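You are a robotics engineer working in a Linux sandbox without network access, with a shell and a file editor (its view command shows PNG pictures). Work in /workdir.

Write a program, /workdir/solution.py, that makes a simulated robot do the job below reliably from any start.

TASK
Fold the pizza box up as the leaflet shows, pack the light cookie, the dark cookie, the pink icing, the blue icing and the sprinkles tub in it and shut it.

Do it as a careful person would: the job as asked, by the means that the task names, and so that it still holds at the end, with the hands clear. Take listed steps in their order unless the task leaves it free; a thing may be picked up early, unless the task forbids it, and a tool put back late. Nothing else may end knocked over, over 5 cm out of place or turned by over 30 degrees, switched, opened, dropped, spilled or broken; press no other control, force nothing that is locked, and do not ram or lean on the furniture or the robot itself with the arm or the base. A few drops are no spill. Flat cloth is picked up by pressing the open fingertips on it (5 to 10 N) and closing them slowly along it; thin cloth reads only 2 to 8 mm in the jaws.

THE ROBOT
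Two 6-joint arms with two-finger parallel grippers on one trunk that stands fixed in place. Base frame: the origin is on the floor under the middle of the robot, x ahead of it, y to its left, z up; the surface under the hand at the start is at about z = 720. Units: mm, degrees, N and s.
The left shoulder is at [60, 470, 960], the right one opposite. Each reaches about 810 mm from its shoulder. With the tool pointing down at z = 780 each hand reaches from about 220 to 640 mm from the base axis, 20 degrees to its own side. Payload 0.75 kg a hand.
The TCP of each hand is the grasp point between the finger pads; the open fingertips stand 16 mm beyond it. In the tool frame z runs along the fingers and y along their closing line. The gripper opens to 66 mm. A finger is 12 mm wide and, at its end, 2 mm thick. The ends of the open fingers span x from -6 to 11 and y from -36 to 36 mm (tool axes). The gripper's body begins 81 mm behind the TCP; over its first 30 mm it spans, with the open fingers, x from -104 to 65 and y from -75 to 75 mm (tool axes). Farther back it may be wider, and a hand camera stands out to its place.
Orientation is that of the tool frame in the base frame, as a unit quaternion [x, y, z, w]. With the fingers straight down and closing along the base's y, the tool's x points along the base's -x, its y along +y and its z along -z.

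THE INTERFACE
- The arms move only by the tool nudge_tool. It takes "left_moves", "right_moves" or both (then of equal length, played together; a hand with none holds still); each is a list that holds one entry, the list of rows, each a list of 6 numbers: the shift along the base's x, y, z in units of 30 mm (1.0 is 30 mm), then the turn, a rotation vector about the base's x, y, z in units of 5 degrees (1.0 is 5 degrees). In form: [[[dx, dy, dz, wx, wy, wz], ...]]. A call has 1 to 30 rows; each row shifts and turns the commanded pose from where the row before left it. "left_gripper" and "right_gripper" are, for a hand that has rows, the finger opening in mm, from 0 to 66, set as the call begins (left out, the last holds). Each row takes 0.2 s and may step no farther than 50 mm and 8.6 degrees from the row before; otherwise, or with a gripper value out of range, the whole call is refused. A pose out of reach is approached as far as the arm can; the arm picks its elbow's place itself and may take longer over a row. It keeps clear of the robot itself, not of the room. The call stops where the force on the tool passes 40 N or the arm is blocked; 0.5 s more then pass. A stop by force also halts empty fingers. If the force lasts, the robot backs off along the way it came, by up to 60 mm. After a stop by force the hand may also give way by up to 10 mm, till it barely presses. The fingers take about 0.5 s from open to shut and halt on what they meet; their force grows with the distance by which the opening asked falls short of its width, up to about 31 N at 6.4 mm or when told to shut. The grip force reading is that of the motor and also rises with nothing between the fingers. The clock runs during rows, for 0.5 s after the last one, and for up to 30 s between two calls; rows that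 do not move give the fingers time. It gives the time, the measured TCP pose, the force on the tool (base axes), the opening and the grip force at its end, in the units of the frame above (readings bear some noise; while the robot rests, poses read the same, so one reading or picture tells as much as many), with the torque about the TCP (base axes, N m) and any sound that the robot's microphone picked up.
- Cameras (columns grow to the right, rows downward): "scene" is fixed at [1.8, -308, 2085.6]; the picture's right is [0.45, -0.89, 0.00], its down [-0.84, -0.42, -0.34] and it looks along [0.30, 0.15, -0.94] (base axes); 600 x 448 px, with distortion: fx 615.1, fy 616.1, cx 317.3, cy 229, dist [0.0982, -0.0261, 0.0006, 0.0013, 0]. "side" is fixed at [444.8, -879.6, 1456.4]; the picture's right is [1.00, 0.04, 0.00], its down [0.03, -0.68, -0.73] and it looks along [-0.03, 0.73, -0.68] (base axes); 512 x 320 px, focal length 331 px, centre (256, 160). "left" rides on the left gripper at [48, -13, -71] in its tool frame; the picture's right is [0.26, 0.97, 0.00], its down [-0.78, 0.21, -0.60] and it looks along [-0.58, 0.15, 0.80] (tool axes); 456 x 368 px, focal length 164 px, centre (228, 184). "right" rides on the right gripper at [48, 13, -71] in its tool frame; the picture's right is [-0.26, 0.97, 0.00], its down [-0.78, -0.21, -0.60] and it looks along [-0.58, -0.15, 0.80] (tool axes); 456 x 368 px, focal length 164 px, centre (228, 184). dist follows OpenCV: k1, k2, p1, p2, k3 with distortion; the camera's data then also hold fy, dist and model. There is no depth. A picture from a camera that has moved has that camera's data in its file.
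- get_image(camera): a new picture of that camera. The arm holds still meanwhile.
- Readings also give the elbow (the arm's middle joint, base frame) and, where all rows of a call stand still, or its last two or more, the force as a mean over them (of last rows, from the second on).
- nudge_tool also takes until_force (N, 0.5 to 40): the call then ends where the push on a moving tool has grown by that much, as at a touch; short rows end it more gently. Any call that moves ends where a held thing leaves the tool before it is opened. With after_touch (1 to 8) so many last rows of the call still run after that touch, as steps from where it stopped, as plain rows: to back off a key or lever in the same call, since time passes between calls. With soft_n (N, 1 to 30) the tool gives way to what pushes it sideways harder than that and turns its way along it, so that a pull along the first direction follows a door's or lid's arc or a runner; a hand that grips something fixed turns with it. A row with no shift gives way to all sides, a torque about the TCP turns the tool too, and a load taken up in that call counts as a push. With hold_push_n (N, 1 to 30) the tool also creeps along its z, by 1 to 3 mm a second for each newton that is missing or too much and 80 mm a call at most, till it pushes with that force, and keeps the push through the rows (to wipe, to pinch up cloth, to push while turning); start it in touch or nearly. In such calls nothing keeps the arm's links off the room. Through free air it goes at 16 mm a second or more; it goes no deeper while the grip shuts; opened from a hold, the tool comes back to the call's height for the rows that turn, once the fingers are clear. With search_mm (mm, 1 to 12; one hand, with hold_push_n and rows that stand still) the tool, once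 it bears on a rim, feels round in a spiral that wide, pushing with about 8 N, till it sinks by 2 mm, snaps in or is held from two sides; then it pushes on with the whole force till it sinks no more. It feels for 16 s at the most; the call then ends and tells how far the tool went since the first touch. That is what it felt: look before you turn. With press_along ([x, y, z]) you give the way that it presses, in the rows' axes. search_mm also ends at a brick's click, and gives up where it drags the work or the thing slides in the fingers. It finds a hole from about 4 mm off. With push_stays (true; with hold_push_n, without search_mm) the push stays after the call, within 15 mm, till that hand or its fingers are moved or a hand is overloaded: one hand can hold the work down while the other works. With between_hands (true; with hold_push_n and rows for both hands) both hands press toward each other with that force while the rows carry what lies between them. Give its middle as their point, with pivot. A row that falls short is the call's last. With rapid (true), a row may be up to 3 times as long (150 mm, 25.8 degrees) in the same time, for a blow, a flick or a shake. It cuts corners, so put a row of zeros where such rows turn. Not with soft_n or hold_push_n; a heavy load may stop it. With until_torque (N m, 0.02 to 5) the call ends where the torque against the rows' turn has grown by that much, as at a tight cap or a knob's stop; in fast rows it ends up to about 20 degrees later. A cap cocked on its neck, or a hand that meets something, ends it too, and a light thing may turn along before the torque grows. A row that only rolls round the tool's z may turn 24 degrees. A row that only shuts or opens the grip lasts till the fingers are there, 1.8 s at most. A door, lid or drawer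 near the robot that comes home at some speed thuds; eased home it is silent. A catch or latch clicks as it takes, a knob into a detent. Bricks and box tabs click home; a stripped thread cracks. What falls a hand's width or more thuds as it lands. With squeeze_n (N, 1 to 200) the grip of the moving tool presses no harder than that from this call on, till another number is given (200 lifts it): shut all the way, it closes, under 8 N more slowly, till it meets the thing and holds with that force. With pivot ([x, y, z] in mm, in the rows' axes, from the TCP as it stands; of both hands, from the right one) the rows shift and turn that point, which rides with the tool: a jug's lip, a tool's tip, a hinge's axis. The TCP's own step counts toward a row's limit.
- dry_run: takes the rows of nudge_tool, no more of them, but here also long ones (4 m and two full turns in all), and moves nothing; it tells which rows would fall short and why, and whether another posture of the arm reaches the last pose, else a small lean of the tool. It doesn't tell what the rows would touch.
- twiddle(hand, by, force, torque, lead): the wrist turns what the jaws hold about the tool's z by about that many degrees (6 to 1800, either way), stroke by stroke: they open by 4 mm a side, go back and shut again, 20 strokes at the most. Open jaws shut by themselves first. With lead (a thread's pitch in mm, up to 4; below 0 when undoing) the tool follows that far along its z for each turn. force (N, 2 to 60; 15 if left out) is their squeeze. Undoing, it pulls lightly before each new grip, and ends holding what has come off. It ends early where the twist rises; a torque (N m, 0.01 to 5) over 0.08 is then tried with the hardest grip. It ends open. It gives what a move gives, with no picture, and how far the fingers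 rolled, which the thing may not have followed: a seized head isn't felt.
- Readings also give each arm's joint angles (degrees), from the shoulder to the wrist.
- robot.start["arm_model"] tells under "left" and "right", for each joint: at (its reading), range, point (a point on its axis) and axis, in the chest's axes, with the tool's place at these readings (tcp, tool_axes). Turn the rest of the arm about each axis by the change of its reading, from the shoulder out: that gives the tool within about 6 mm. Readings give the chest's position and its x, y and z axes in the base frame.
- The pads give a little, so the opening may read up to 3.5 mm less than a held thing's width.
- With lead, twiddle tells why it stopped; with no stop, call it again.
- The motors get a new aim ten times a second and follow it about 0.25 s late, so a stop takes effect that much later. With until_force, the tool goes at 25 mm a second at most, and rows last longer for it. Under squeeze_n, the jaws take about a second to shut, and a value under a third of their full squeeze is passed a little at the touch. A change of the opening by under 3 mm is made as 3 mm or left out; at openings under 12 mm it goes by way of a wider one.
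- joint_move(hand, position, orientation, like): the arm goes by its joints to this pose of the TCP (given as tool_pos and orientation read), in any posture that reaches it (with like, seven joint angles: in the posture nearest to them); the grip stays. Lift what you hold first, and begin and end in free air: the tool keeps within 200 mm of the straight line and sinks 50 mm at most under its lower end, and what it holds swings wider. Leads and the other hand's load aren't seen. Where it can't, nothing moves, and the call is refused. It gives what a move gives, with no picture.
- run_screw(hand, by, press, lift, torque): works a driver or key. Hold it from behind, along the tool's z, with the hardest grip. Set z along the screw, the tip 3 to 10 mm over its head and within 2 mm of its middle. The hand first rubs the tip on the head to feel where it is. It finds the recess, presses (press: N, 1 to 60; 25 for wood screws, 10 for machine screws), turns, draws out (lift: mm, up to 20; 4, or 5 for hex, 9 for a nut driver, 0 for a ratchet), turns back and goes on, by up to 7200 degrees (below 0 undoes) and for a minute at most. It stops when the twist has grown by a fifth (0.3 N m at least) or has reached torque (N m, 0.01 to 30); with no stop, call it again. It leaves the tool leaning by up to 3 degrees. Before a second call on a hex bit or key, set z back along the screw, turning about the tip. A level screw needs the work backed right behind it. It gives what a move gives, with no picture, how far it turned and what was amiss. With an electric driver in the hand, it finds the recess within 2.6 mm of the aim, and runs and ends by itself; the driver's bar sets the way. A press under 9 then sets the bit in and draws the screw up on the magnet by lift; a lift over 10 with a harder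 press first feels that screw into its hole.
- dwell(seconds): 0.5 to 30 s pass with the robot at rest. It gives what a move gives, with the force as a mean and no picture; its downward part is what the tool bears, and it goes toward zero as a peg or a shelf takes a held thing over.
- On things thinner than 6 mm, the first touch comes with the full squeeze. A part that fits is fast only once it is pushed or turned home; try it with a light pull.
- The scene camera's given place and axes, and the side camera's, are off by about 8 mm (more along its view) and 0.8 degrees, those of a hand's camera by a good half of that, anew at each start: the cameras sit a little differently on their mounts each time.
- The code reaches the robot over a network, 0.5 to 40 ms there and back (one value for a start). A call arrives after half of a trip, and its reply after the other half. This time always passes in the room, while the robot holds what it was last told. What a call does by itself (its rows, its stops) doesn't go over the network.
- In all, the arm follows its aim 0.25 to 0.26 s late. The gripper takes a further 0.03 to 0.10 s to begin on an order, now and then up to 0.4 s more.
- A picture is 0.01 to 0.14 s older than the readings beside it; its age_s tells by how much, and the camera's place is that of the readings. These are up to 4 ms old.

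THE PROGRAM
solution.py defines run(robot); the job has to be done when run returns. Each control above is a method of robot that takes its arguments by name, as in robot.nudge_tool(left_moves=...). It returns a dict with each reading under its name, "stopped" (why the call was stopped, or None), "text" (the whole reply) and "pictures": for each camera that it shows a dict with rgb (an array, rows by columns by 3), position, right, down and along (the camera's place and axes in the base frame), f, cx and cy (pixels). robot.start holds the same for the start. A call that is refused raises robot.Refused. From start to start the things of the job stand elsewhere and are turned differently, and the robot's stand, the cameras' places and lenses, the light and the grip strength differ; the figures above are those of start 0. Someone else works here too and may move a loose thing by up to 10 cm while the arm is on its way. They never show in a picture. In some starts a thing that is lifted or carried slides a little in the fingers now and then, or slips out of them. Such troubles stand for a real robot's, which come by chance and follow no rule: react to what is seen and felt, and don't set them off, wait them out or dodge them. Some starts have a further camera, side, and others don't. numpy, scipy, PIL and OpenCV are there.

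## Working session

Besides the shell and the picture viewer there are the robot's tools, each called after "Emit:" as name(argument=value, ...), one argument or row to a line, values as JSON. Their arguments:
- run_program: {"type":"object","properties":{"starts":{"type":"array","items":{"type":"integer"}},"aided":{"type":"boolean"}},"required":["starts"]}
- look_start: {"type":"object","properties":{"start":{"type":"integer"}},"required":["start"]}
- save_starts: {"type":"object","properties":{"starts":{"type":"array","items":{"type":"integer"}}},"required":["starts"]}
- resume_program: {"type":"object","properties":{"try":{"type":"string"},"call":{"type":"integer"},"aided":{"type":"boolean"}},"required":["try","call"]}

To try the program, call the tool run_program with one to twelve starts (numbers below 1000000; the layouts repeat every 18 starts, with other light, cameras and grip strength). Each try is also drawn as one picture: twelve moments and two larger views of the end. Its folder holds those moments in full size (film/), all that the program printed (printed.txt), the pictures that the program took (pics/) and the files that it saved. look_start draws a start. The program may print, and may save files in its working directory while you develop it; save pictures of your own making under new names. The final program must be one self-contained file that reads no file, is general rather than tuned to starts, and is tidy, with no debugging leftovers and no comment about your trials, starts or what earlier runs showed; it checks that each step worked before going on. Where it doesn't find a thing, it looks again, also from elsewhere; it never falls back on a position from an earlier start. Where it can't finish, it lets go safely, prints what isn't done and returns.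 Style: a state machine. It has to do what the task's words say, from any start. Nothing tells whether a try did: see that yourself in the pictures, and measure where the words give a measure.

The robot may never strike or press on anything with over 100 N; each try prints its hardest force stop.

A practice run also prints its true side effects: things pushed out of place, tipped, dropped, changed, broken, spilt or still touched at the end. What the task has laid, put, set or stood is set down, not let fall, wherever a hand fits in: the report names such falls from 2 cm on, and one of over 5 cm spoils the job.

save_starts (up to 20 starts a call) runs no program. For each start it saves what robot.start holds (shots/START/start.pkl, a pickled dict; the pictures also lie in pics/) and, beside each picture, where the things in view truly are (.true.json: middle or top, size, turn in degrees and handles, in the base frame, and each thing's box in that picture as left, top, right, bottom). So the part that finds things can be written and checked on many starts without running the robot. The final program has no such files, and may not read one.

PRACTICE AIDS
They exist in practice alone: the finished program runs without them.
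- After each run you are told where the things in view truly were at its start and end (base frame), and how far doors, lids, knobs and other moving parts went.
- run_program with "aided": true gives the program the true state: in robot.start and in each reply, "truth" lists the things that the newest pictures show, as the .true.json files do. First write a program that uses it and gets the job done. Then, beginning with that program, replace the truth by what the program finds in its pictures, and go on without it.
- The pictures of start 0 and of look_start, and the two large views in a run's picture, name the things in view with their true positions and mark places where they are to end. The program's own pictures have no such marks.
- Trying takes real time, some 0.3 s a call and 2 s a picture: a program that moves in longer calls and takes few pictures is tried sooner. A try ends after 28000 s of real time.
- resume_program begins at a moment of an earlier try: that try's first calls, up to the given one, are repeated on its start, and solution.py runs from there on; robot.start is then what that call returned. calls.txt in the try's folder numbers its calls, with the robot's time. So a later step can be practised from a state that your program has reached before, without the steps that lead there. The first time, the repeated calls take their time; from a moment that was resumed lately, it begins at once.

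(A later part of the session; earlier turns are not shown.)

```bash
cd /workdir && cat src/e_bench.py src/f_folding.py
```

```text
# ---------------------------------------------------------------------------------------- looking and getting about

PARKED = {'left': (vec(350, 330, 985), DOWN), 'right': (vec(400, -680, 950), DOWN)}


def gazing(target, R, distance):
    """The pose from which the hand's camera sees a target, clear of the fingers, at this distance."""
    return target - R @ (vec(44, 0, -87) + distance * unit(vec(-.15, 0, 1))), R


class Bench:
    """The two arms, the cameras and what is known of the card."""

    def __init__(self, robot):
        self.robot, self.rig = robot, Rig(robot.start)
        self.left, self.right = (Arm(robot, hand, self.rig.values[Rig.FAULT[hand]]) for hand in ('left', 'right'))
        self.box = Box.flat(400, -250, 180)
        self.unsure = []

    def view(self, camera):
        arm = {'left': self.left, 'right': self.right}.get(camera)
        if arm:
            arm.hold(.5)
        return View(self.rig, camera, self.robot.get_image(camera=camera)['pictures'][camera], arm and arm.joints)

    def room(self, pose):
        """How far the hand would be from the card and from whatever is low on the table."""
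        balls = hull(pose)
        to_card = np.linalg.norm(balls[:, None] - self.box.points(), axis=2).min(1)
        return (np.minimum(to_card, balls[:, 2] - TABLE - 25) - HULL[:, 3]).min()

    def travel(self, arm, pose):
        """Takes an empty hand to a pose in free air, over the top of the card."""
        here = arm.aim
        needed = min(20, self.room(here) - 3, self.room(pose) - 3)
        for rise, fall in sorted(grid(*[np.arange(0, 161, 40)] * 2), key=sum):
            start, end = shifted(here, rise * Z), shifted(pose, fall * Z)
            if min(arm.margin(start) + 99 * (rise == 0), arm.margin(end)) < -3:
                continue
            way = np.linspace(arm.joints_at(start) if rise else arm.q, arm.joints_at(end), 16)
            if min(self.room(arm.pose_at(q)) for q in way) > needed:
                break
        else:
            raise Trouble(f'the {arm.hand} hand finds no free way')
        if rise:
            arm.line(start, step=45)
        try:
            arm.jump(end)
        except self.robot.Refused:
            for q in way[3::4]:
                arm.jump(arm.pose_at(q))
        if fall:
            arm.line(pose, step=45)

    def park(self, arm):
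        self.travel(arm, PARKED[arm.hand])

    def stations(self, arm, count):
        """A short tour of widely different postures from which the hand's camera sees the flat blank."""
        poses = []
        for y, distance, heading, tilt, way in grid((-130, 60, 250), (200, 290), np.arange(0, 360, 45), (0, 25, 45),
                                                    np.arange(0, 360, 60)):
            pose = gazing(self.box.at(0, y, 0), turn(tilt * vec(*cos_sin(way), 0)) @ turn(heading * Z) @ DOWN, distance)
            if arm.margin(pose) > 10 and self.room(pose) > 40 and (hull(pose)[:, 0] + HULL[:, 3]).max() < 600:
                poses.append(pose)
        q = np.array([arm.joints_at(pose) for pose in poses]) * vec(3, 2, 2, 1, 2, .7)
        chosen = [np.linalg.norm(q - q.mean(0), axis=1).argmin()]
        while len(chosen) < count:
            chosen.append(np.linalg.norm(q[:, None] - q[chosen], axis=2).min(1).argmax())
        tour = [chosen.pop(0)]
        while chosen:
            tour.append(chosen.pop(np.linalg.norm(q[chosen] - q[tour[-1]], axis=1).argmin()))
        return [poses[k] for k in tour]

    def feel_fingers(self):
        """Finds the right hand's true length by touching the blank."""
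        arm, heights = self.right, []
        arm.grip(0)
        for y in (-40, 120):
            def plan(x, heading):
                return [(self.box.at(x, y, z), turn(heading * Z) @ DOWN) for z in (70, 12, -2)]
            _, (above, near, under) = arm.easiest(plan, grid((0, 60, -60), (0, 45, -45)))
            self.travel(arm, above)
            arm.line(near)
            arm.line(under, step=5)
            heights.append(arm.pose[0][2] - TABLE - 2 * HALF_THICKNESS)
            arm.line(above)
        arm.longer += np.mean(heights)

    def look(self, y=0):
        """Finds the card anew, with the right hand's camera on this place along it, then with the scene's."""
        arm, views = self.right, []
        arm.grip(66, rows=1)
        for tilt, distance in ((0, 320), (30, 270), (-30, 270)):
            def plan(lean, heading):
                R = turn(tilt * self.box.axes[:, 0]) @ turn((self.box.yaw + 180 + heading) * Z) @ turn(lean * Y) @ DOWN
                return [gazing(self.box.at(0, y, 25 + y / 4), R, distance)]
            self.travel(arm, arm.easiest(plan, grid((0, -15, 15), (0, 25, -25)))[1][0])
            views.append(self.view('right'))
        self.park(arm)
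        views.insert(0, self.view('scene'))
        self.box, self.unsure = track(self.box, views, self.unsure), []

    def expect(self, angles):
        """Notes which creases an action works on, and where it should leave them."""
        self.box = self.box.with_angles(angles)
        self.unsure = [name for name in BLANK.names if name in angles or name in self.unsure]

    def approach(self, arm, pose, gap):
        """Goes to the pose from which an action begins, and makes sure that the card has not been moved."""
        arm.grip(gap, rows=1)
        self.travel(arm, pose)


# ---------------------------------------------------------------------------------------- folding
# A crease keeps about two thirds of an angle at which it has been held, so each is bent well past its aim.

SET_TIME = 8
FLIPS = (1, -1)


def styles(*tilts):
    return [(tilt, flip) for tilt in tilts for flip in FLIPS]


def kept(angle):
    """Where a crease comes to rest after it was held at this angle."""
    return .645 * (angle - 12)


class Folder(Bench):
    """The right hand's work on the card. Each action starts from what was last seen."""

    def pinch_ear(self, crease, style):
        """Grips a flat ear across its width, with one fingertip in the slit beside it."""
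        arm = self.right

        def pose(out, up, lean):
            return crease.hand(crease.at(out, up), lean, *style)

        self.approach(arm, pose(21, 60, -2), 60)
        for out, lean in ((21, -2), (23, -1), (21, -3)):
            arm.line(pose(out, 6, lean), push=0 * Z)
            arm.settle()
            arm.line(pose(out, 0, lean), push=-7 * Z)
            arm.grip(34, rows=5, squeeze=12)
            if 40 < arm.gap < 44:
                arm.line(pose(23, -1.5, 0))
                arm.grip(0, rows=3)
                return
            arm.grip(60)
        raise Trouble('the fingers missed the ear')

    def moved(self, pose, place, share=1):
        """Where a pose that is fixed to the card goes as the card is carried to a place (x, y, yaw)."""
        shift = share * (place - self.box.values[:3])
        R = turn(shift[2] * Z)
        return self.box.middle + shift * (1, 1, 0) + R @ (pose[0] - self.box.middle), R @ pose[1]

    def carry(self, place):
        shift = place - self.box.values[:3]
        count = int(max(np.hypot(*shift[:2]) / 15, abs(shift[2]) / 3)) + 2
        self.right.follow([self.moved(self.right.aim, place, (k + 1) / count) for k in range(count)], push=0 * Z)
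        self.box = self.box.placed(*place)

    def move_blank(self, place):
        """Slides the flat blank by one of its ears."""
        def plan(side, y, tilt, flip):
            crease = self.box.crease(('side', side), y)
            pose = crease.hand(crease.at(22, 0), 0, tilt, flip)
            return [shifted(pose, 60 * Z)] + [self.moved(pose, place, share) for share in (0, .5, 1)]

        (side, y, *style), _ = self.right.easiest(
            plan, [(side, y, *style) for side in (FAR, NEAR) for y in (116, -118) for style in styles(10, -10)])
        self.pinch_ear(self.box.crease(('side', side), y), style)
        self.right.shift(Z, push=0 * Z)
        self.carry(place)
        self.right.grip(47, rows=3)
        self.right.shift(60 * Z)

    def move_box(self, place):
        """Slides the box by a side wall."""
        def plan(side, flip):
            crease = self.box.crease(('side', side))
            pose = crease.hand(crease.at(1, 20), 0, 0, flip)
            return [shifted(pose, 60 * Z), pose, shifted(self.moved(pose, place), 60 * Z), self.moved(pose, place)]

        arm = self.right
        _, (above, grip, *_) = arm.easiest(plan, styles(FAR, NEAR))
        self.approach(arm, above, 30)
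        arm.line(grip)
        self.take_card()
        self.carry(place)
        arm.grip(30)
        arm.shift(60 * Z)

    def take_card(self):
        """Shuts the right hand on the faces of the card."""
        self.right.grip(0, rows=3)
        if not 1 < self.right.gap < 5:
            raise Trouble('the fingers missed the card')

    def lift_side(self, side):
        """Levers a flat side wall up by its front ear, in three strokes."""
        arm, crease = self.right, self.box.crease(('side', side), -118)

        def stroke(tilt, flip, out=23):
            return [crease.hand(crease.at(out, -1, lean), lean, tilt, flip) for lean in range(1, 47, 3)]

        style, poses = arm.easiest(stroke, styles(10, -10))
        self.pinch_ear(crease, style)
        self.expect({('side', side): 76, ('ear', side, FRONT): 0})
        for squeeze in (200, 200, 12):
            arm.grip(0, rows=4, squeeze=squeeze)
            arm.follow(poses, push=-2 * Z)
            arm.hold(SET_TIME)
            arm.grip(47)
            arm.follow(stroke(*style, out=25)[-2::-2], push=-3 * Z)
        arm.shift(70 * Z, push=0 * Z)

    def stand_side(self, side, top):
        """Takes a half-raised side wall by its middle and bends it inward."""
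        arm, crease = self.right, self.box.crease(('side', side))
        edge = WALL * cos_sin(self.box['side', side])[0]

        def plan(*style):
            around = crease.hand(crease.at(max(12, edge - 22), 14), -12, *style)
            return [shifted(around, 60 * Z), around] + [crease.hand(crease.at(0, 27, lean) + 6 * crease.out, lean, *style)
                                                        for lean in np.linspace(-12, top - 87, 14)]

        _, (above, around, *bend) = arm.easiest(plan, styles(0, 12, -12, 22, -22))
        self.approach(arm, above, 60)
        self.expect({('side', side): kept(top), ('ear', side, FRONT): 0, ('ear', side, BACK): 0})
        arm.line(around)
        arm.grip(30)
        arm.line(bend[0], gap=0)
        arm.grip(0)
        arm.grip(7)
        self.take_card()
        arm.follow(bend[1:], push=-2 * Z)
        arm.hold(SET_TIME + 2)
        arm.follow(bend[:1:-1], push=0 * Z)
        arm.grip(30, rows=3)
        arm.shift(70 * Z)

    def fold_ear(self, side, end):
        """Turns an ear in, pressing down so that the box stays put."""
        arm, name = self.right, ('ear', side, end)
        crease = Crease(self.box.at(side * HALF_WIDTH, end * 93.3, 26), end * self.box.axes[:, 1], -side * self.box.axes[:, 0])
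        start = self.box[name]
        top = min(153, start + 120)

        def pose(angle, flip):
            return crease.at(44, 0, angle), tool_axes(flip * crease.ray(angle + 90), -Z)

        (flip,), bend = arm.easiest(lambda flip: [pose(angle, flip) for angle in np.arange(start, top + 5, 6).clip(max=top)],
                                    [(1,), (-1,)])
        self.approach(arm, shifted(bend[0], 55 * Z), 30)
        arm.line(bend[0])
        self.take_card()
        self.expect({('side', side): self.box['side', side], name: kept(top)})
        arm.press(-12 * Z)
        arm.follow(bend)
        arm.hold(SET_TIME)
        arm.follow([pose(angle, flip) for angle in np.linspace(top, kept(top), 9)])
        arm.grip(30)
        arm.shift(60 * Z, push=0 * Z)

    def tip_over(self, end):
        """Starts the front or back crease by tipping the box over it, held by an ear."""
        arm, name = self.right, 'back' if end == BACK else 'front'

        def plan(side, *style):
            crease = self.box.crease(name, side * 60)
            return [crease.hand(crease.at(-3.2, 19, lean), lean, *style) for lean in np.linspace(0, -50, 14)]

        arm_styles = [(side, *style) for side in (NEAR, FAR) for style in styles(0, 12, -12)]
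        _, poses = arm.easiest(plan, arm_styles)
        self.approach(arm, shifted(poses[0], 60 * Z), 30)
        arm.line(poses[0])
        self.take_card()
        self.expect({name: 20 if end == BACK else 25})
        arm.press(-9 * Z)
        arm.follow(poses)
        arm.hold(SET_TIME)
        arm.follow(poses[::-1])
        arm.grip(20)
        arm.shift(70 * Z, push=0 * Z)

    def raise_front(self):
        """Slides the fingers along the half-raised front flap and stands it up."""
        arm, crease = self.right, self.box.crease('front')

        def plan(*style):
            grip = crease.hand(crease.at(29, 19), -55, *style)
            outside = shifted(grip, 75 * (crease.ray(self.box['front'] + 2) - (grip[1][:, 2] @ crease.axis) * crease.axis))
            bend = [crease.hand(crease.at(0, 33, lean), lean, *style) for lean in np.linspace(-55, 0, 14)]
            return [drawn_back(bend[4], 80), outside, grip] + bend

        _, (away, outside, grip, *bend) = arm.easiest(plan, styles(0, 12, -12, 22, -22, 30, -30))
        self.approach(arm, outside, 40)
        arm.line(grip)
        self.take_card()
        self.expect({'front': 51})
        arm.follow(bend, push=-3 * Z)
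        arm.hold(SET_TIME)
        arm.follow(bend[:3:-1], push=0 * Z)
        arm.grip(20)
        arm.line(away)

    def inner_wall(self, front, ridge, inner, out, off=0):
        """A point of the inner front wall with the creases at these angles, and off its outer face."""
        crease = self.box.with_angles({'front': front, 'ridge': ridge}).crease('inner')
        return crease.at(out, -off, inner)

    def roll_front(self):
        """Bends the front flap's upper half over into the box."""
        arm, crease, start = self.right, self.box.crease('front'), self.box['front']

        def bent(fold, lean, gap, tilt, flip):
            tip, R = crease.hand(self.inner_wall(90, fold / 2, fold / 2, 32, 1.5) - 15 * crease.out, lean, tilt, flip)
            return tip - flip * R[:, 1] * gap / 2, R

        def plan(*style):
            poses = [crease.hand(self.inner_wall(start + (90 - start) * k, 32.5 * k, 32.5 * k, 32) - 15 * k * crease.out,
                                 start - 90 + (155 - start) * k, *style) for k in np.linspace(0, 1, 28)]
            return [drawn_back(poses[0], 45)] + poses

        style, (outside, *bend) = arm.easiest(plan, styles(0, 12, -12, 22, -22, 30, -30))
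        self.approach(arm, outside, 34)
        arm.line(bend[0])
        self.take_card()
        self.expect({'front': 52, 'ridge': 58, 'inner': 18})
        arm.follow(bend[1:7], push=-9 * Z)
        arm.follow(bend[7:])
        for fold, lean, gap in ((75, 60, 10), (88, 55, 17), (100, 48, 24), (112, 40, 30), (125, 30, 30), (138, 22, 30),
                                (150, 15, 30)):
            arm.line(bent(fold, lean, gap, *style), swing=3, push=-6 * Z, gap=gap)
        arm.hold(SET_TIME)
        arm.follow([bent(fold, 15, 30, *style) for fold in np.linspace(150, 90, 7)], push=0 * Z)
        arm.shift(50 * Z)

    def lock_front(self):
        """Squeezes the inner wall against the front wall and rocks it until both tabs click."""
        arm, crease = self.right, self.box.crease('front')
        start = vec(self.box['front'], self.box['ridge'], self.box['inner'])

        def astride(angles, out, lean, gap, tilt, flip):
            tip, R = crease.hand(self.inner_wall(*angles, out, 1.5), lean, tilt, flip)
            return tip + flip * R[:, 1] * gap / 2, R

        def plan(*style):
            return [astride(start + (vec(90, 95, 15) - start) * k, 41 - 3 * k, 15 * k - 20, 64, *style)
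                    for k in np.linspace(0, 1, 16)]

        style, poses = arm.easiest(plan, styles(0, 12, -12))
        self.approach(arm, shifted(poses[0], 45 * Z + 8 * crease.out), 64)
        self.expect({'front': 90, 'ridge': 83, 'inner': 96, ('ear', NEAR, FRONT): 90, ('ear', FAR, FRONT): 90})
        arm.line(poses[0])
        arm.follow(poses[1:6], push=-5 * Z)
        arm.follow(poses[6:])
        for inner in (20, 32, 44, 55, 66, 78):
            gap = (crease.origin - self.inner_wall(90, 92, inner, 38, 1.5)) @ crease.out + 1.5
            arm.line(astride((90, 92, inner), 38, 0, gap, *style), push=-4 * Z, gap=gap)
        tip, R = arm.pose
        tip = tip + ((crease.origin - tip) @ crease.out - 3.3) * crease.out
        for rise in (1, 3, 5, 8):
            arm.line((tip + rise * Z, R), push=0 * Z, gap=0)
            arm.grip(0)
            if arm.gap < 11:
                break
        tip, arm.clicks = arm.pose[0], 0
        for lean in (3, 6, 9, 12, 15, 6, -4, 6, 12, 18):
            arm.line((tip, turn(lean * crease.axis) @ R), swing=3, push=-5 * Z)
            if arm.clicks >= 2:
                break
        self.tabs = arm.clicks
        arm.grip(40)
        arm.line((tip + 55 * Z, R), push=0 * Z)

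    def press_front(self):
        """Presses the front wall's ridge down level."""
        arm, crease = self.right, self.box.crease('front')
        _, (above, on) = arm.easiest(lambda *style: [crease.hand(crease.at(-3, z), 0, *style) for z in (85, 50)], styles(0))
        self.approach(arm, above, 0)
        arm.line(on, step=12)
        arm.press(-16 * Z)
        arm.line(above, push=0 * Z)

    def fold_wing(self, side):
        """Twists a wing of the lid over, held near its front end."""
        arm, name, slope = self.right, ('wing', side), self.box.slope
        start, top = self.box[name], 160

        def pose(slope, angle, slant, flip, back=0):
            box = self.box.sloped(slope)
            crease, along = box.crease(name, 292), box.crease('flap').out
            cos, sin = cos_sin(slant)
            return (crease.at(32, 0, angle) + back * along,
                    tool_axes(flip * crease.ray(angle + 90), -cos * along - sin * crease.ray(angle)))

        def plan(*style):
            return ([pose(slope, kept(top), *style, 60), pose(slope, start, *style, 55), pose(slope, start, *style)]
                    + [pose(slope + 9, angle, *style, -2) for angle in np.linspace(start, top, 25)])

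        style, (away, outside, grip, *bend) = arm.easiest(plan, styles(30, 34, 38))
        self.approach(arm, outside, 30)
        arm.line(grip)
        self.take_card()
        self.expect({'back': self.box['back'], name: 90})
        arm.line(bend[0], push=-6 * self.box.sloped(slope + 9).crease('flap').out)
        arm.follow(bend[1:])
        arm.hold(SET_TIME + 2)
        arm.follow([pose(slope + 9 * (1 - k), top + (kept(top) - top) * k, *style) for k in np.linspace(0, 1, 11)], push=0 * Z)
        arm.grip(30)
        arm.line(away)

    def fold_flap(self):
        """Bends the lid's flap only so far that it stays springy, for its spring holds the lid shut."""
        arm, slope, start, top = self.right, self.box.slope, self.box['flap'] + 8, 118

        def pose(slope, angle, *style):
            crease = self.box.sloped(slope).crease('flap')
            return crease.hand(crease.at(24, 0, angle), angle - 90, *style)

        def plan(*style):
            bend = [pose(np.interp(angle, (start, 100), (slope, 16)), angle, *style) for angle in np.linspace(start, top, 20)]
            return [drawn_back(pose(slope, kept(top), *style), 60), drawn_back(bend[0], 50)] + bend

        style, (away, outside, *bend) = arm.easiest(plan, styles(0))
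        self.approach(arm, outside, 56)
        arm.line(bend[0])
        self.take_card()
        self.expect({'back': self.box['back'], 'flap': 65})
        arm.follow(bend[1:17])
        arm.follow(bend[17:], push=-3 * Z)
        arm.hold(SET_TIME + 2)
        arm.follow([pose(16 + (slope - 16) * k, top + (kept(top) - top) * k, *style) for k in np.linspace(0, 1, 12)], push=0 * Z)
        arm.grip(36)
        arm.line(away)
```

```bash
cd /workdir && cat dev/f1.py && cat tmp/lib2.py tmp/t6.py && cat dev/p.sh dev/c.sh dev/v.sh dev/z.py && cat dev/e9.py
```

```text
import pickle
np.set_printoptions(suppress=True, precision=1, linewidth=200)
PARK = {'left': (vec(350, 330, 985), DOWN), 'right': (vec(420, -620, 935), DOWN)}
def gazing(target, R, distance):
    return target - R @ (vec(44, 0, -87) + distance * unit(vec(-.15, 0, 1))), R
def stations(hand, box, count):
    poses = []
    for y, distance, heading, tilt, lean in grid((-130, 60, 250), (200, 290), np.arange(0, 360, 45), (0, 25, 45), np.arange(0, 360, 60)):
        pose = gazing(box.at(0, y, 0), turn(tilt * vec(*cos_sin(lean), 0)) @ turn(heading * Z) @ DOWN, distance)
        balls = hull(pose)
        if (balls[:, 2] - HULL[:, 3]).min() > TABLE + 65 and (balls[:, 0] + HULL[:, 3]).max() < 600 and margin(hand, pose) > 10:
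            poses.append(pose)
    q = np.array([joints_for(hand, pose) for pose in poses]) * vec(3, 2, 2, 1, 2, .7)
    chosen = [np.linalg.norm(q - q.mean(0), axis=1).argmin()]
    while len(chosen) < count:
        chosen.append(np.linalg.norm(q[:, None] - q[chosen], axis=2).min(1).argmax())
    tour = [chosen.pop(0)]
    while chosen:
        tour.append(chosen.pop(np.linalg.norm(q[chosen] - q[tour[-1]], axis=1).argmin()))
    return [poses[k] for k in tour]
def run(robot):
    rig = Rig(robot.start); arms = {h: Arm(robot, h) for h in SHOULDER}; log = []
    def view(c):
        if c in arms: arms[c].hold(.5)
        r = robot.get_image(camera=c); j = arms[c].joints if c in arms else None
        log.append((c, r['pictures'][c], j, r.get('truth'), (arms[c].q - j) if c in arms else None))
        return View(rig, c, r['pictures'][c], j)
    for h, a in arms.items(): a.jump(PARK[h])
    V = [view('scene')]
    box = fit(locate(Box.flat(400, -250, 180), V[0], 200, 60), V, (3, 2), np.r_[9, 9, 3, np.zeros(14)])
    for h, n in (('right', 14), ('left', 10)):
        a = arms[h]
        for P in stations(h, box, n):
            try: a.jump(P)
            except (Trouble, robot.Refused) as e: print('skip', str(e)[:150]); continue
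            V.append(view(h))
        a.jump(PARK[h])
    view('scene')
    box, good = calibrate(box, V); b = [t for t in log[-1][3] if t['name'] == 'pizza box'][0]
    print(len(good), len(V), box.values[:3], b['centre'], b['yaw'] % 360)
    T = []
    for h, a in arms.items():
        a.offset = rig.values[rig.block(h + ' joints')]; out = []
        a.grip(0)
        for y, hd, tl in ((-120, 0, 0), (-120, 0, 30), (60, 90, 0), (250, -90, 0), (250, 0, -30)) if h == 'right' else ((-150, -60, 0), (-150, -60, -25), (-60, -60, -35)):
            R = turn(hd * Z) @ turn(tl * Y) @ DOWN; P = box.at(-20, y, 3), R
            if min(margin(h, P), margin(h, shifted(P, 70 * Z))) < 3: continue
            try:
                a.jump(shifted(P, 70 * Z)); a.line(shifted(P, 12 * Z)); a.settle(); e = a.pose[0] - a.aim[0]
                a.line(shifted(P, -5 * Z), step=5); z = a.pose[0][2] - 723; a.press(-10 * Z); z2 = a.pose[0][2] - 723
                T.append((h, a.joints)); out.append((tl, round(z, 1).item(), round(z2, 1).item())); a.shift(70 * Z, push=0 * Z)
            except Trouble as e: print(e)
        print(h, out); a.jump(PARK[h])
    pickle.dump((robot.start, log, T), open('log.pkl', 'wb'))
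import sys, json, glob, pickle, time
def srcs(*names): return ''.join(open(sorted(glob.glob(f'/workdir/src/{n}_*.py'))[0]).read() for n in names)
def loadpic(f):
    import cv2
    d=json.load(open(f.replace('.png','.json'))); d['rgb']=cv2.imread(f)[:,:,::-1].copy(); return d
from lib2 import *
exec(srcs('a','b','c','d'))
sys.path.insert(0,'dev'); import fit0
np.set_printoptions(suppress=True,precision=1,linewidth=200)
for st in [13,1,8,4,12,6]:
    start,log,T=pickle.load(open(f'runs/053_start{st}/log.pkl','rb'))
    c,R=fit0.truepose(st); yaw=np.degrees(np.arctan2(R[1,0],R[0,0]))%360; ref=None
    for sub in (slice(None),[0,1,3,4,6,7,9,10,12,13,15,17,18,20,22,23],[0,2,4,5,8,11,12,14,16,18,19,21,24]):
        rig=Rig(start); L=log[:-1][sub] if isinstance(sub,slice) else [log[k] for k in sub]; V=[View(rig,c_,p,j) for c_,p,j,_,_ in L]
        b=locate(Box.flat(400,-250,180),V[0],200,60); b=fit(b,V[:1],(3,2),np.r_[9,9,3,np.zeros(14)])
        b,good=calibrate(b,V)
        W=[('right',joints_for('right',(vec(x,y,740),turn(t*X)@DOWN),FAULTLESS)) for x,y in ((300,-200),(520,-230),(400,-520),(400,-300)) for t in (-40,0,40)]+[('left',joints_for('left',(vec(x,y,740),turn(t*X)@DOWN),FAULTLESS)) for x,y,t in ((400,150,0),(370,-60,-25),(500,150,-25))]
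        P=np.array([(links(h,q,rig.values[rig.FAULT[h]])[0][0]-b.middle)@b.axes for h,q in W if q is not None])
        if ref is None:
            ref=P; print(st,b.values[:3]-[c[0],c[1],yaw],len(good),'slack',np.std([v.slack for v in good],0)*10,'touch',[(h[0],float(round(links(h,q,rig.values[rig.FAULT[h]])[0][0][2]-723,1))) for h,q in T], rig.values[6:11],rig.values[18:23])
        else: print('     ',len(V),np.linalg.norm(P-ref,axis=1))
#!/bin/bash
cd /workdir; D=$(ls -d runs/* | tail -1); echo $D; sed -E 's/ F \[[^]]*\]//; s/  +/ /g' $D/printed.txt | cut -c1-220 | tail -n ${1:-200}
#!/bin/bash
# usage: c.sh run t0 t1
awk -v a=$2 -v b=$3 '$2>=a && $2<=b {printf "%s:%s:%s ", $1, $2, substr($4,1,3)}' /workdir/runs/$1*/calls.txt; echo
#!/bin/bash
# usage: v.sh cam cols width n
cd /workdir; D=$(ls -d runs/* | tail -1)
python3 dev/mont.py tmp/a.png $2 $3 $(ls $D/pics/*.png | grep -E "$1" | tail -n $4)
import cv2,glob,numpy as np,sys,re
# usage: z.py regex n cols x0 x1 y0 y1 scale [run]
rx,n,cols,x0,x1,y0,y1,sc=sys.argv[1],*map(int,sys.argv[2:8]),float(sys.argv[8])
D=sorted(glob.glob('/workdir/runs/'+(sys.argv[9] if len(sys.argv)>9 else '')+'*'))[-1]
fs=[f for f in sorted(glob.glob(D+'/pics/*.png')) if re.search(rx,f.split('/')[-1])][-n:]
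ims=[]
for f in fs:
    im=cv2.resize(cv2.imread(f)[y0:y1,x0:x1],(int((x1-x0)*sc),int((y1-y0)*sc)),interpolation=cv2.INTER_CUBIC); cv2.putText(im,f.split('/')[-1][:-4],(3,14),0,.5,(0,255,255),1); ims.append(im)
while len(ims)%cols: ims.append(ims[0]*0)
cv2.imwrite('/workdir/tmp/a.png',np.vstack([np.hstack(ims[i:i+cols]) for i in range(0,len(ims),cols)]))
def lidpose(s, tb, tl, r=155, off=0):
    H = s.end(1); sl = tb + tl
    p = H.o + 48.2 * H.ray(tb) + r * H.ray(sl) + (1.5 + off) * H.ray(sl - 90)
    pitch = np.interp(sl, (90, 180), (40, 75)); z = -H.ray(pitch)
    R = tool(s.B[:, 0], z)
    if R[2, 0] < 0: R = tool(-s.B[:, 0], z)
    x = np.interp(sl - pitch, (80, 100), (9.5, -1.5))
    return p - R @ A(x, 0, 16), R

def lidframe(s, tb, tl):
    H = s.end(1); return H.o + 48.2 * H.ray(tb), np.c_[s.B[:, 0], H.ray(tb + tl), H.ray(tb + tl + 90)]
def fork(s, tl, out, d=18, x0=46, tb=90, sy=140):
    o, L = lidframe(s, tb, tl); Ap, Bp = o + L @ A(x0, sy, -1.5), o + L @ A(88.1 + out, sy, d)
    y = unit(Bp - Ap); R = tool(y, np.cross(y, L[:, 1]) * np.sign(np.cross(y, L[:, 1]) @ L[:, 2]))
    if R[:, 0] @ L[:, 1] < 0: R = R @ Rz(180)
    R = R @ Ry(-np.interp(tl, (30, 60), (28, 5)))
    return at((Ap + Bp) / 2, R), np.linalg.norm(Bp - Ap)
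def rod(s, p, yaw=15, pitch=28):
    z = s.B @ Rz(-yaw) @ A(0, *cs(-pitch)); R = tool(np.cross(z, Z), z)
    if R[2, 0] < 0: R = R @ Rz(180)
    return at(p, R)
def rear(s, tl, r, pitch, roll, gap, fl):
    o, L = lidframe(s, 90, tl); F = o + L @ A(0, r, -1.5); z = -s.end(1).ray(pitch)
    R = tool(s.B[:, 0], z)
    if R[2, 0] < 0: R = tool(-s.B[:, 0], z)
    n = R[:, 0]; R = R @ Rz(fl * roll)
    return at(F - n * (gap / 2 + np.interp(roll, (0, 90), (5.5, 1))), R)
def poke(s, tl, ph, d, pitch=35, fl=1, back=0):
    o, L = lidframe(s, 90, tl); c, sn = cs(ph); p = o + L @ A(0, 182.3 + d * c + 1.5 * sn, d * sn - 1.5 * c)
    z = s.B @ Rz(20) @ A(0, *cs(-pitch)); return at(p - back * z, tool(fl * Z, z))
def horn(s, y, z, pitch, fl):
    d = s.B @ Rz(12) @ A(0, *cs(-pitch)); return at(s.P(0, y, z), tool(fl * s.B[:, 1], d))
def flat(s, tl, fl, lift=0):
    o, L = lidframe(s, 89, tl + 1); R = rear(s, tl, 68, tl, 90, 60, fl)[1]
    return at(o + L @ A(0, 37, -1.5 - lift), R)
def run(robot):
    s = Job(robot); a, b = s.a, s.b; MUTE[:] = ['front', 'inner', 'side', 'ear', 'top']
    def see(t, arm=b): arm.pic('side'); print(t, arm.tip().round(), boxtext(arm.log[-1][1]))
    b.shift(150 * Z); a.shift(100 * Z, push=0 * Z); see('free', a); s.hold(15); see('15', a); s.look()
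    P = rod(s, s.P(0, -70, 49.7), -20, 55); b.jump(P[0] + 70 * Z, P[1]); b.line(*P, step=8); b.follow([P], push=-10 * Z); see('pressed'); s.hold(10)
    b.shift(150 * Z, push=0 * Z); see('free'); s.hold(30); see('30'); s.hold(30); see('60'); a.pic('scene')
```

```bash
cd /workdir && sed -n '/def pack/,$p' dev/prim0.py; echo -------; sed -n '/^def run/,$p' runs/047_start13/solution.py; echo ------; sed -n '/^def run/,$p' runs/051_start13/solution.py; cat dev/dbg.py; ls runs | tail -12; ls runs/053_start13
```

```text
    def pack(s, name, slot, squeeze, arm):
        a = arm; s.look(); a.pic(a.h); s.T.update(truth(a.log[-1][1])); t = s.T[name]; p = A(*t['centre'][:2], 724 + 6 + s.dz * 0); q = s.P(*slot, 3 + 6 - s.dz); d = t['size'][0]
        def G(p, az, tilt): y = A(*cs(az), 0); return at(p, rv(y * tilt) @ tool(y, -Z))
        def plan(az, az2, tilt): return [G(p + 70 * Z, az, tilt), G(p, az, tilt), G(q + 80 * Z, az2, tilt), G(q, az2, tilt)]
        o = [(az, s.yaw + k + e, tl) for tl in (0, 10, -10, 20, -20, 28, -28) for e in (0, 15, -15) for k in (0, 180) for az in (s.yaw + k + e + j for j in (0, 20, -20, 45, -45))]
        sc = [(min(min(margin(a.h, *P) for P in plan(*v)), 6) - 1e-3 * k, k) for k, v in enumerate(o)]; m, k = max(sc); print(name, o[k], m); Ps = plan(*o[k])
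        a.grip(66, squeeze_n=200); a.jump(*Ps[0]); a.line(Ps[1][0] + 20 * Z, Ps[1][1]); a.settle(); a.line(*Ps[1]); a.show('at')
        a.grip(0, 8, squeeze_n=squeeze); a.show('grip'); a.line(*Ps[0]); a.line(*Ps[2]); a.line(Ps[3][0] + 12 * Z, Ps[3][1]); a.line(*Ps[3]); a.show('down')
        a.grip(min(66, d + 7), 3, squeeze_n=200); a.line(*Ps[2]); a.show('up')
-------
def run(robot):
    s = Job(robot); a, b = s.a, s.b; MUTE[:] = ['front', 'inner', 'side', 'ear', 'top']
    s.move_box((385, -130), 180, -1); s.flap(top=118, rest=70, r=24, low=16); s.move_box((375, -90), 180, -1)
    s.look(); t0 = s.ang('back wall'); l0 = s.ang('lid')
    P = rod(s, s.P(0, -93, 49.7), -20, 45); b.grip(30, squeeze_n=200); b.jump(P[0] + 50 * Z, P[1]); b.line(*P); b.follow([P], push=-10 * Z); b.show('pin')
    Ps = [lidpose(s, t0, l0, 225, 25), lidpose(s, t0, l0, 160, 25)] + [lidpose(s, t, 0, 160, np.interp(t, (t0, 55), (18, 0))) for t in np.linspace(t0, 90, 15)]
    a.grip(30, squeeze_n=200); a.jump(Ps[0][0] + 100 * Z, Ps[0][1]); a.line(*Ps[0]); a.line(*Ps[1]); a.follow(Ps[2:]); a.pic('side'); a.show('90')
    a.follow([lidpose(s, 90, t, 160 - t) for t in np.linspace(0, 38, 10)]); a.pic('side'); a.show('38')
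    for t in (44, 52, 62): a.line(*lidpose(s, 90, t, 160 - t)); a.pic('side'); a.show(t)
    a.pic('left')
------
def run(robot):
    s = Job(robot); a, b = s.a, s.b; MUTE[:] = ['front', 'inner', 'side', 'ear', 'top', 'wing']
    def see(t, arm=b): arm.pic('side'); print(t, arm.tip().round(), boxtext(arm.log[-1][1]))
    s.look(); a.grip(0, 2)
    def plan(fl): return [rear(s, 62 + 6 * u, 98 - 30 * u, 64 + 14 * u, 90 * u, 0, fl) for u in np.linspace(0, 1, 16)] + [flat(s, 69, fl), flat(s, 92, fl)]
    fl, = best('right', plan, [(1,), (-1,)]); Ps = plan(fl)
    a.follow(Ps[:16], push=-2 * Z); see('slid', a)
    for g in (15, 30, 45, 60): a.line(*rear(s, 68, 68, 78, 90, g, fl), grip=g)
    a.line(*flat(s, 69, fl), turn=3); a.follow([flat(s, 69, fl)], push=-12 * Z); see('flat', a)
    f, = best('left', lambda f: [horn(s, -135, 90, 55, f), horn(s, -84, 48, 55, f)], [(1,), (-1,)])
    b.shift(3 * Z, push=0 * Z, grip=0); b.shift(-70 * b.aim()[1][:, 2]); b.jump(*horn(s, -140, 95, 55, f)); b.line(*horn(s, -120, 78, 55, f)); see('ready')
    b.line(*horn(s, -100, 66, 55, f), step=5, push=2 * s.B[:, 1]); see('half')
    b.line(*horn(s, -83, 55, 55, f), step=5, push=3 * s.B[:, 1]); b.settle(); see('over')
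    for tl in (74, 78, 82, 85): a.line(*flat(s, tl, fl), turn=2); see(tl, a)
    b.pic('left')
    b.shift(-70 * b.aim()[1][:, 2], push=0 * Z); see('off'); a.line(*flat(s, 93, fl), turn=2); see('pressed', a); s.hold(10)
    b.shift(150 * Z); a.shift(150 * Z, push=0 * Z); see('free', a); s.hold(30); see('end', a); a.pic('scene')
import glob, os
_KEYS = ('q', 'way', 'push', 'trim', 'cmd', 'gap')
def _key(r): return (round(r['clock'], 1), tuple(r['left_tool_pos']), tuple(r['right_tool_pos']))
_ARMS = {}
def _save(r):
    with open('state.pkl', 'ab') as f: pickle.dump((r['clock'], r['left_tool_pos'], r['right_tool_pos'], {h: {k: getattr(a, k) for k in _KEYS} for h, a in _ARMS.items()}), f)
def _restore(r):
    for fn in sorted(glob.glob('/workdir/runs/*/state.pkl'))[::-1]:
        with open(fn, 'rb') as f:
            while True:
                try: c, l, rr, S = pickle.load(f)
                except EOFError: break
                if abs(c - r['clock']) < .11 and np.allclose(l, r['left_tool_pos'], atol=.5) and np.allclose(rr, r['right_tool_pos'], atol=.5):
                    for h, a in _ARMS.items():
                        for k, v in S[h].items(): setattr(a, k, v)
                    print('restored', fn, c); return
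    print('NOT restored')
def _wrap(name):
    f = getattr(Arm, name)
    def g(s, *a, **k):
        r = f(s, *a, **k)
        if name == '__init__':
            _ARMS[s.h] = s
            if len(_ARMS) == 2 and s.last['clock'] > 0.5: _restore(s.last)
        else: _save(s.last)
        return r
    setattr(Arm, name, g)
for _n in ('__init__', 'send', 'jump'): _wrap(_n)

import re as _re
def _hear(robot):
    for n in ('nudge_tool', 'joint_move', 'dwell'):
        def g(_f=getattr(robot, n), **k):
            r = _f(**k)
            for l in r['text'].split('\n'):
                if _re.search('sound|click|thud|heard|microph|left the', l): print('  HEARD', r['clock'], l[:200])
            return r
        setattr(robot, n, g)
047_start13
048_start13
049_start13
050_start13
051_start13
052_start13
053_start1
053_start12
053_start13
053_start4
053_start6
053_start8
calls.txt
film
film.png
log.pkl
pics
printed.txt
solution.py
```

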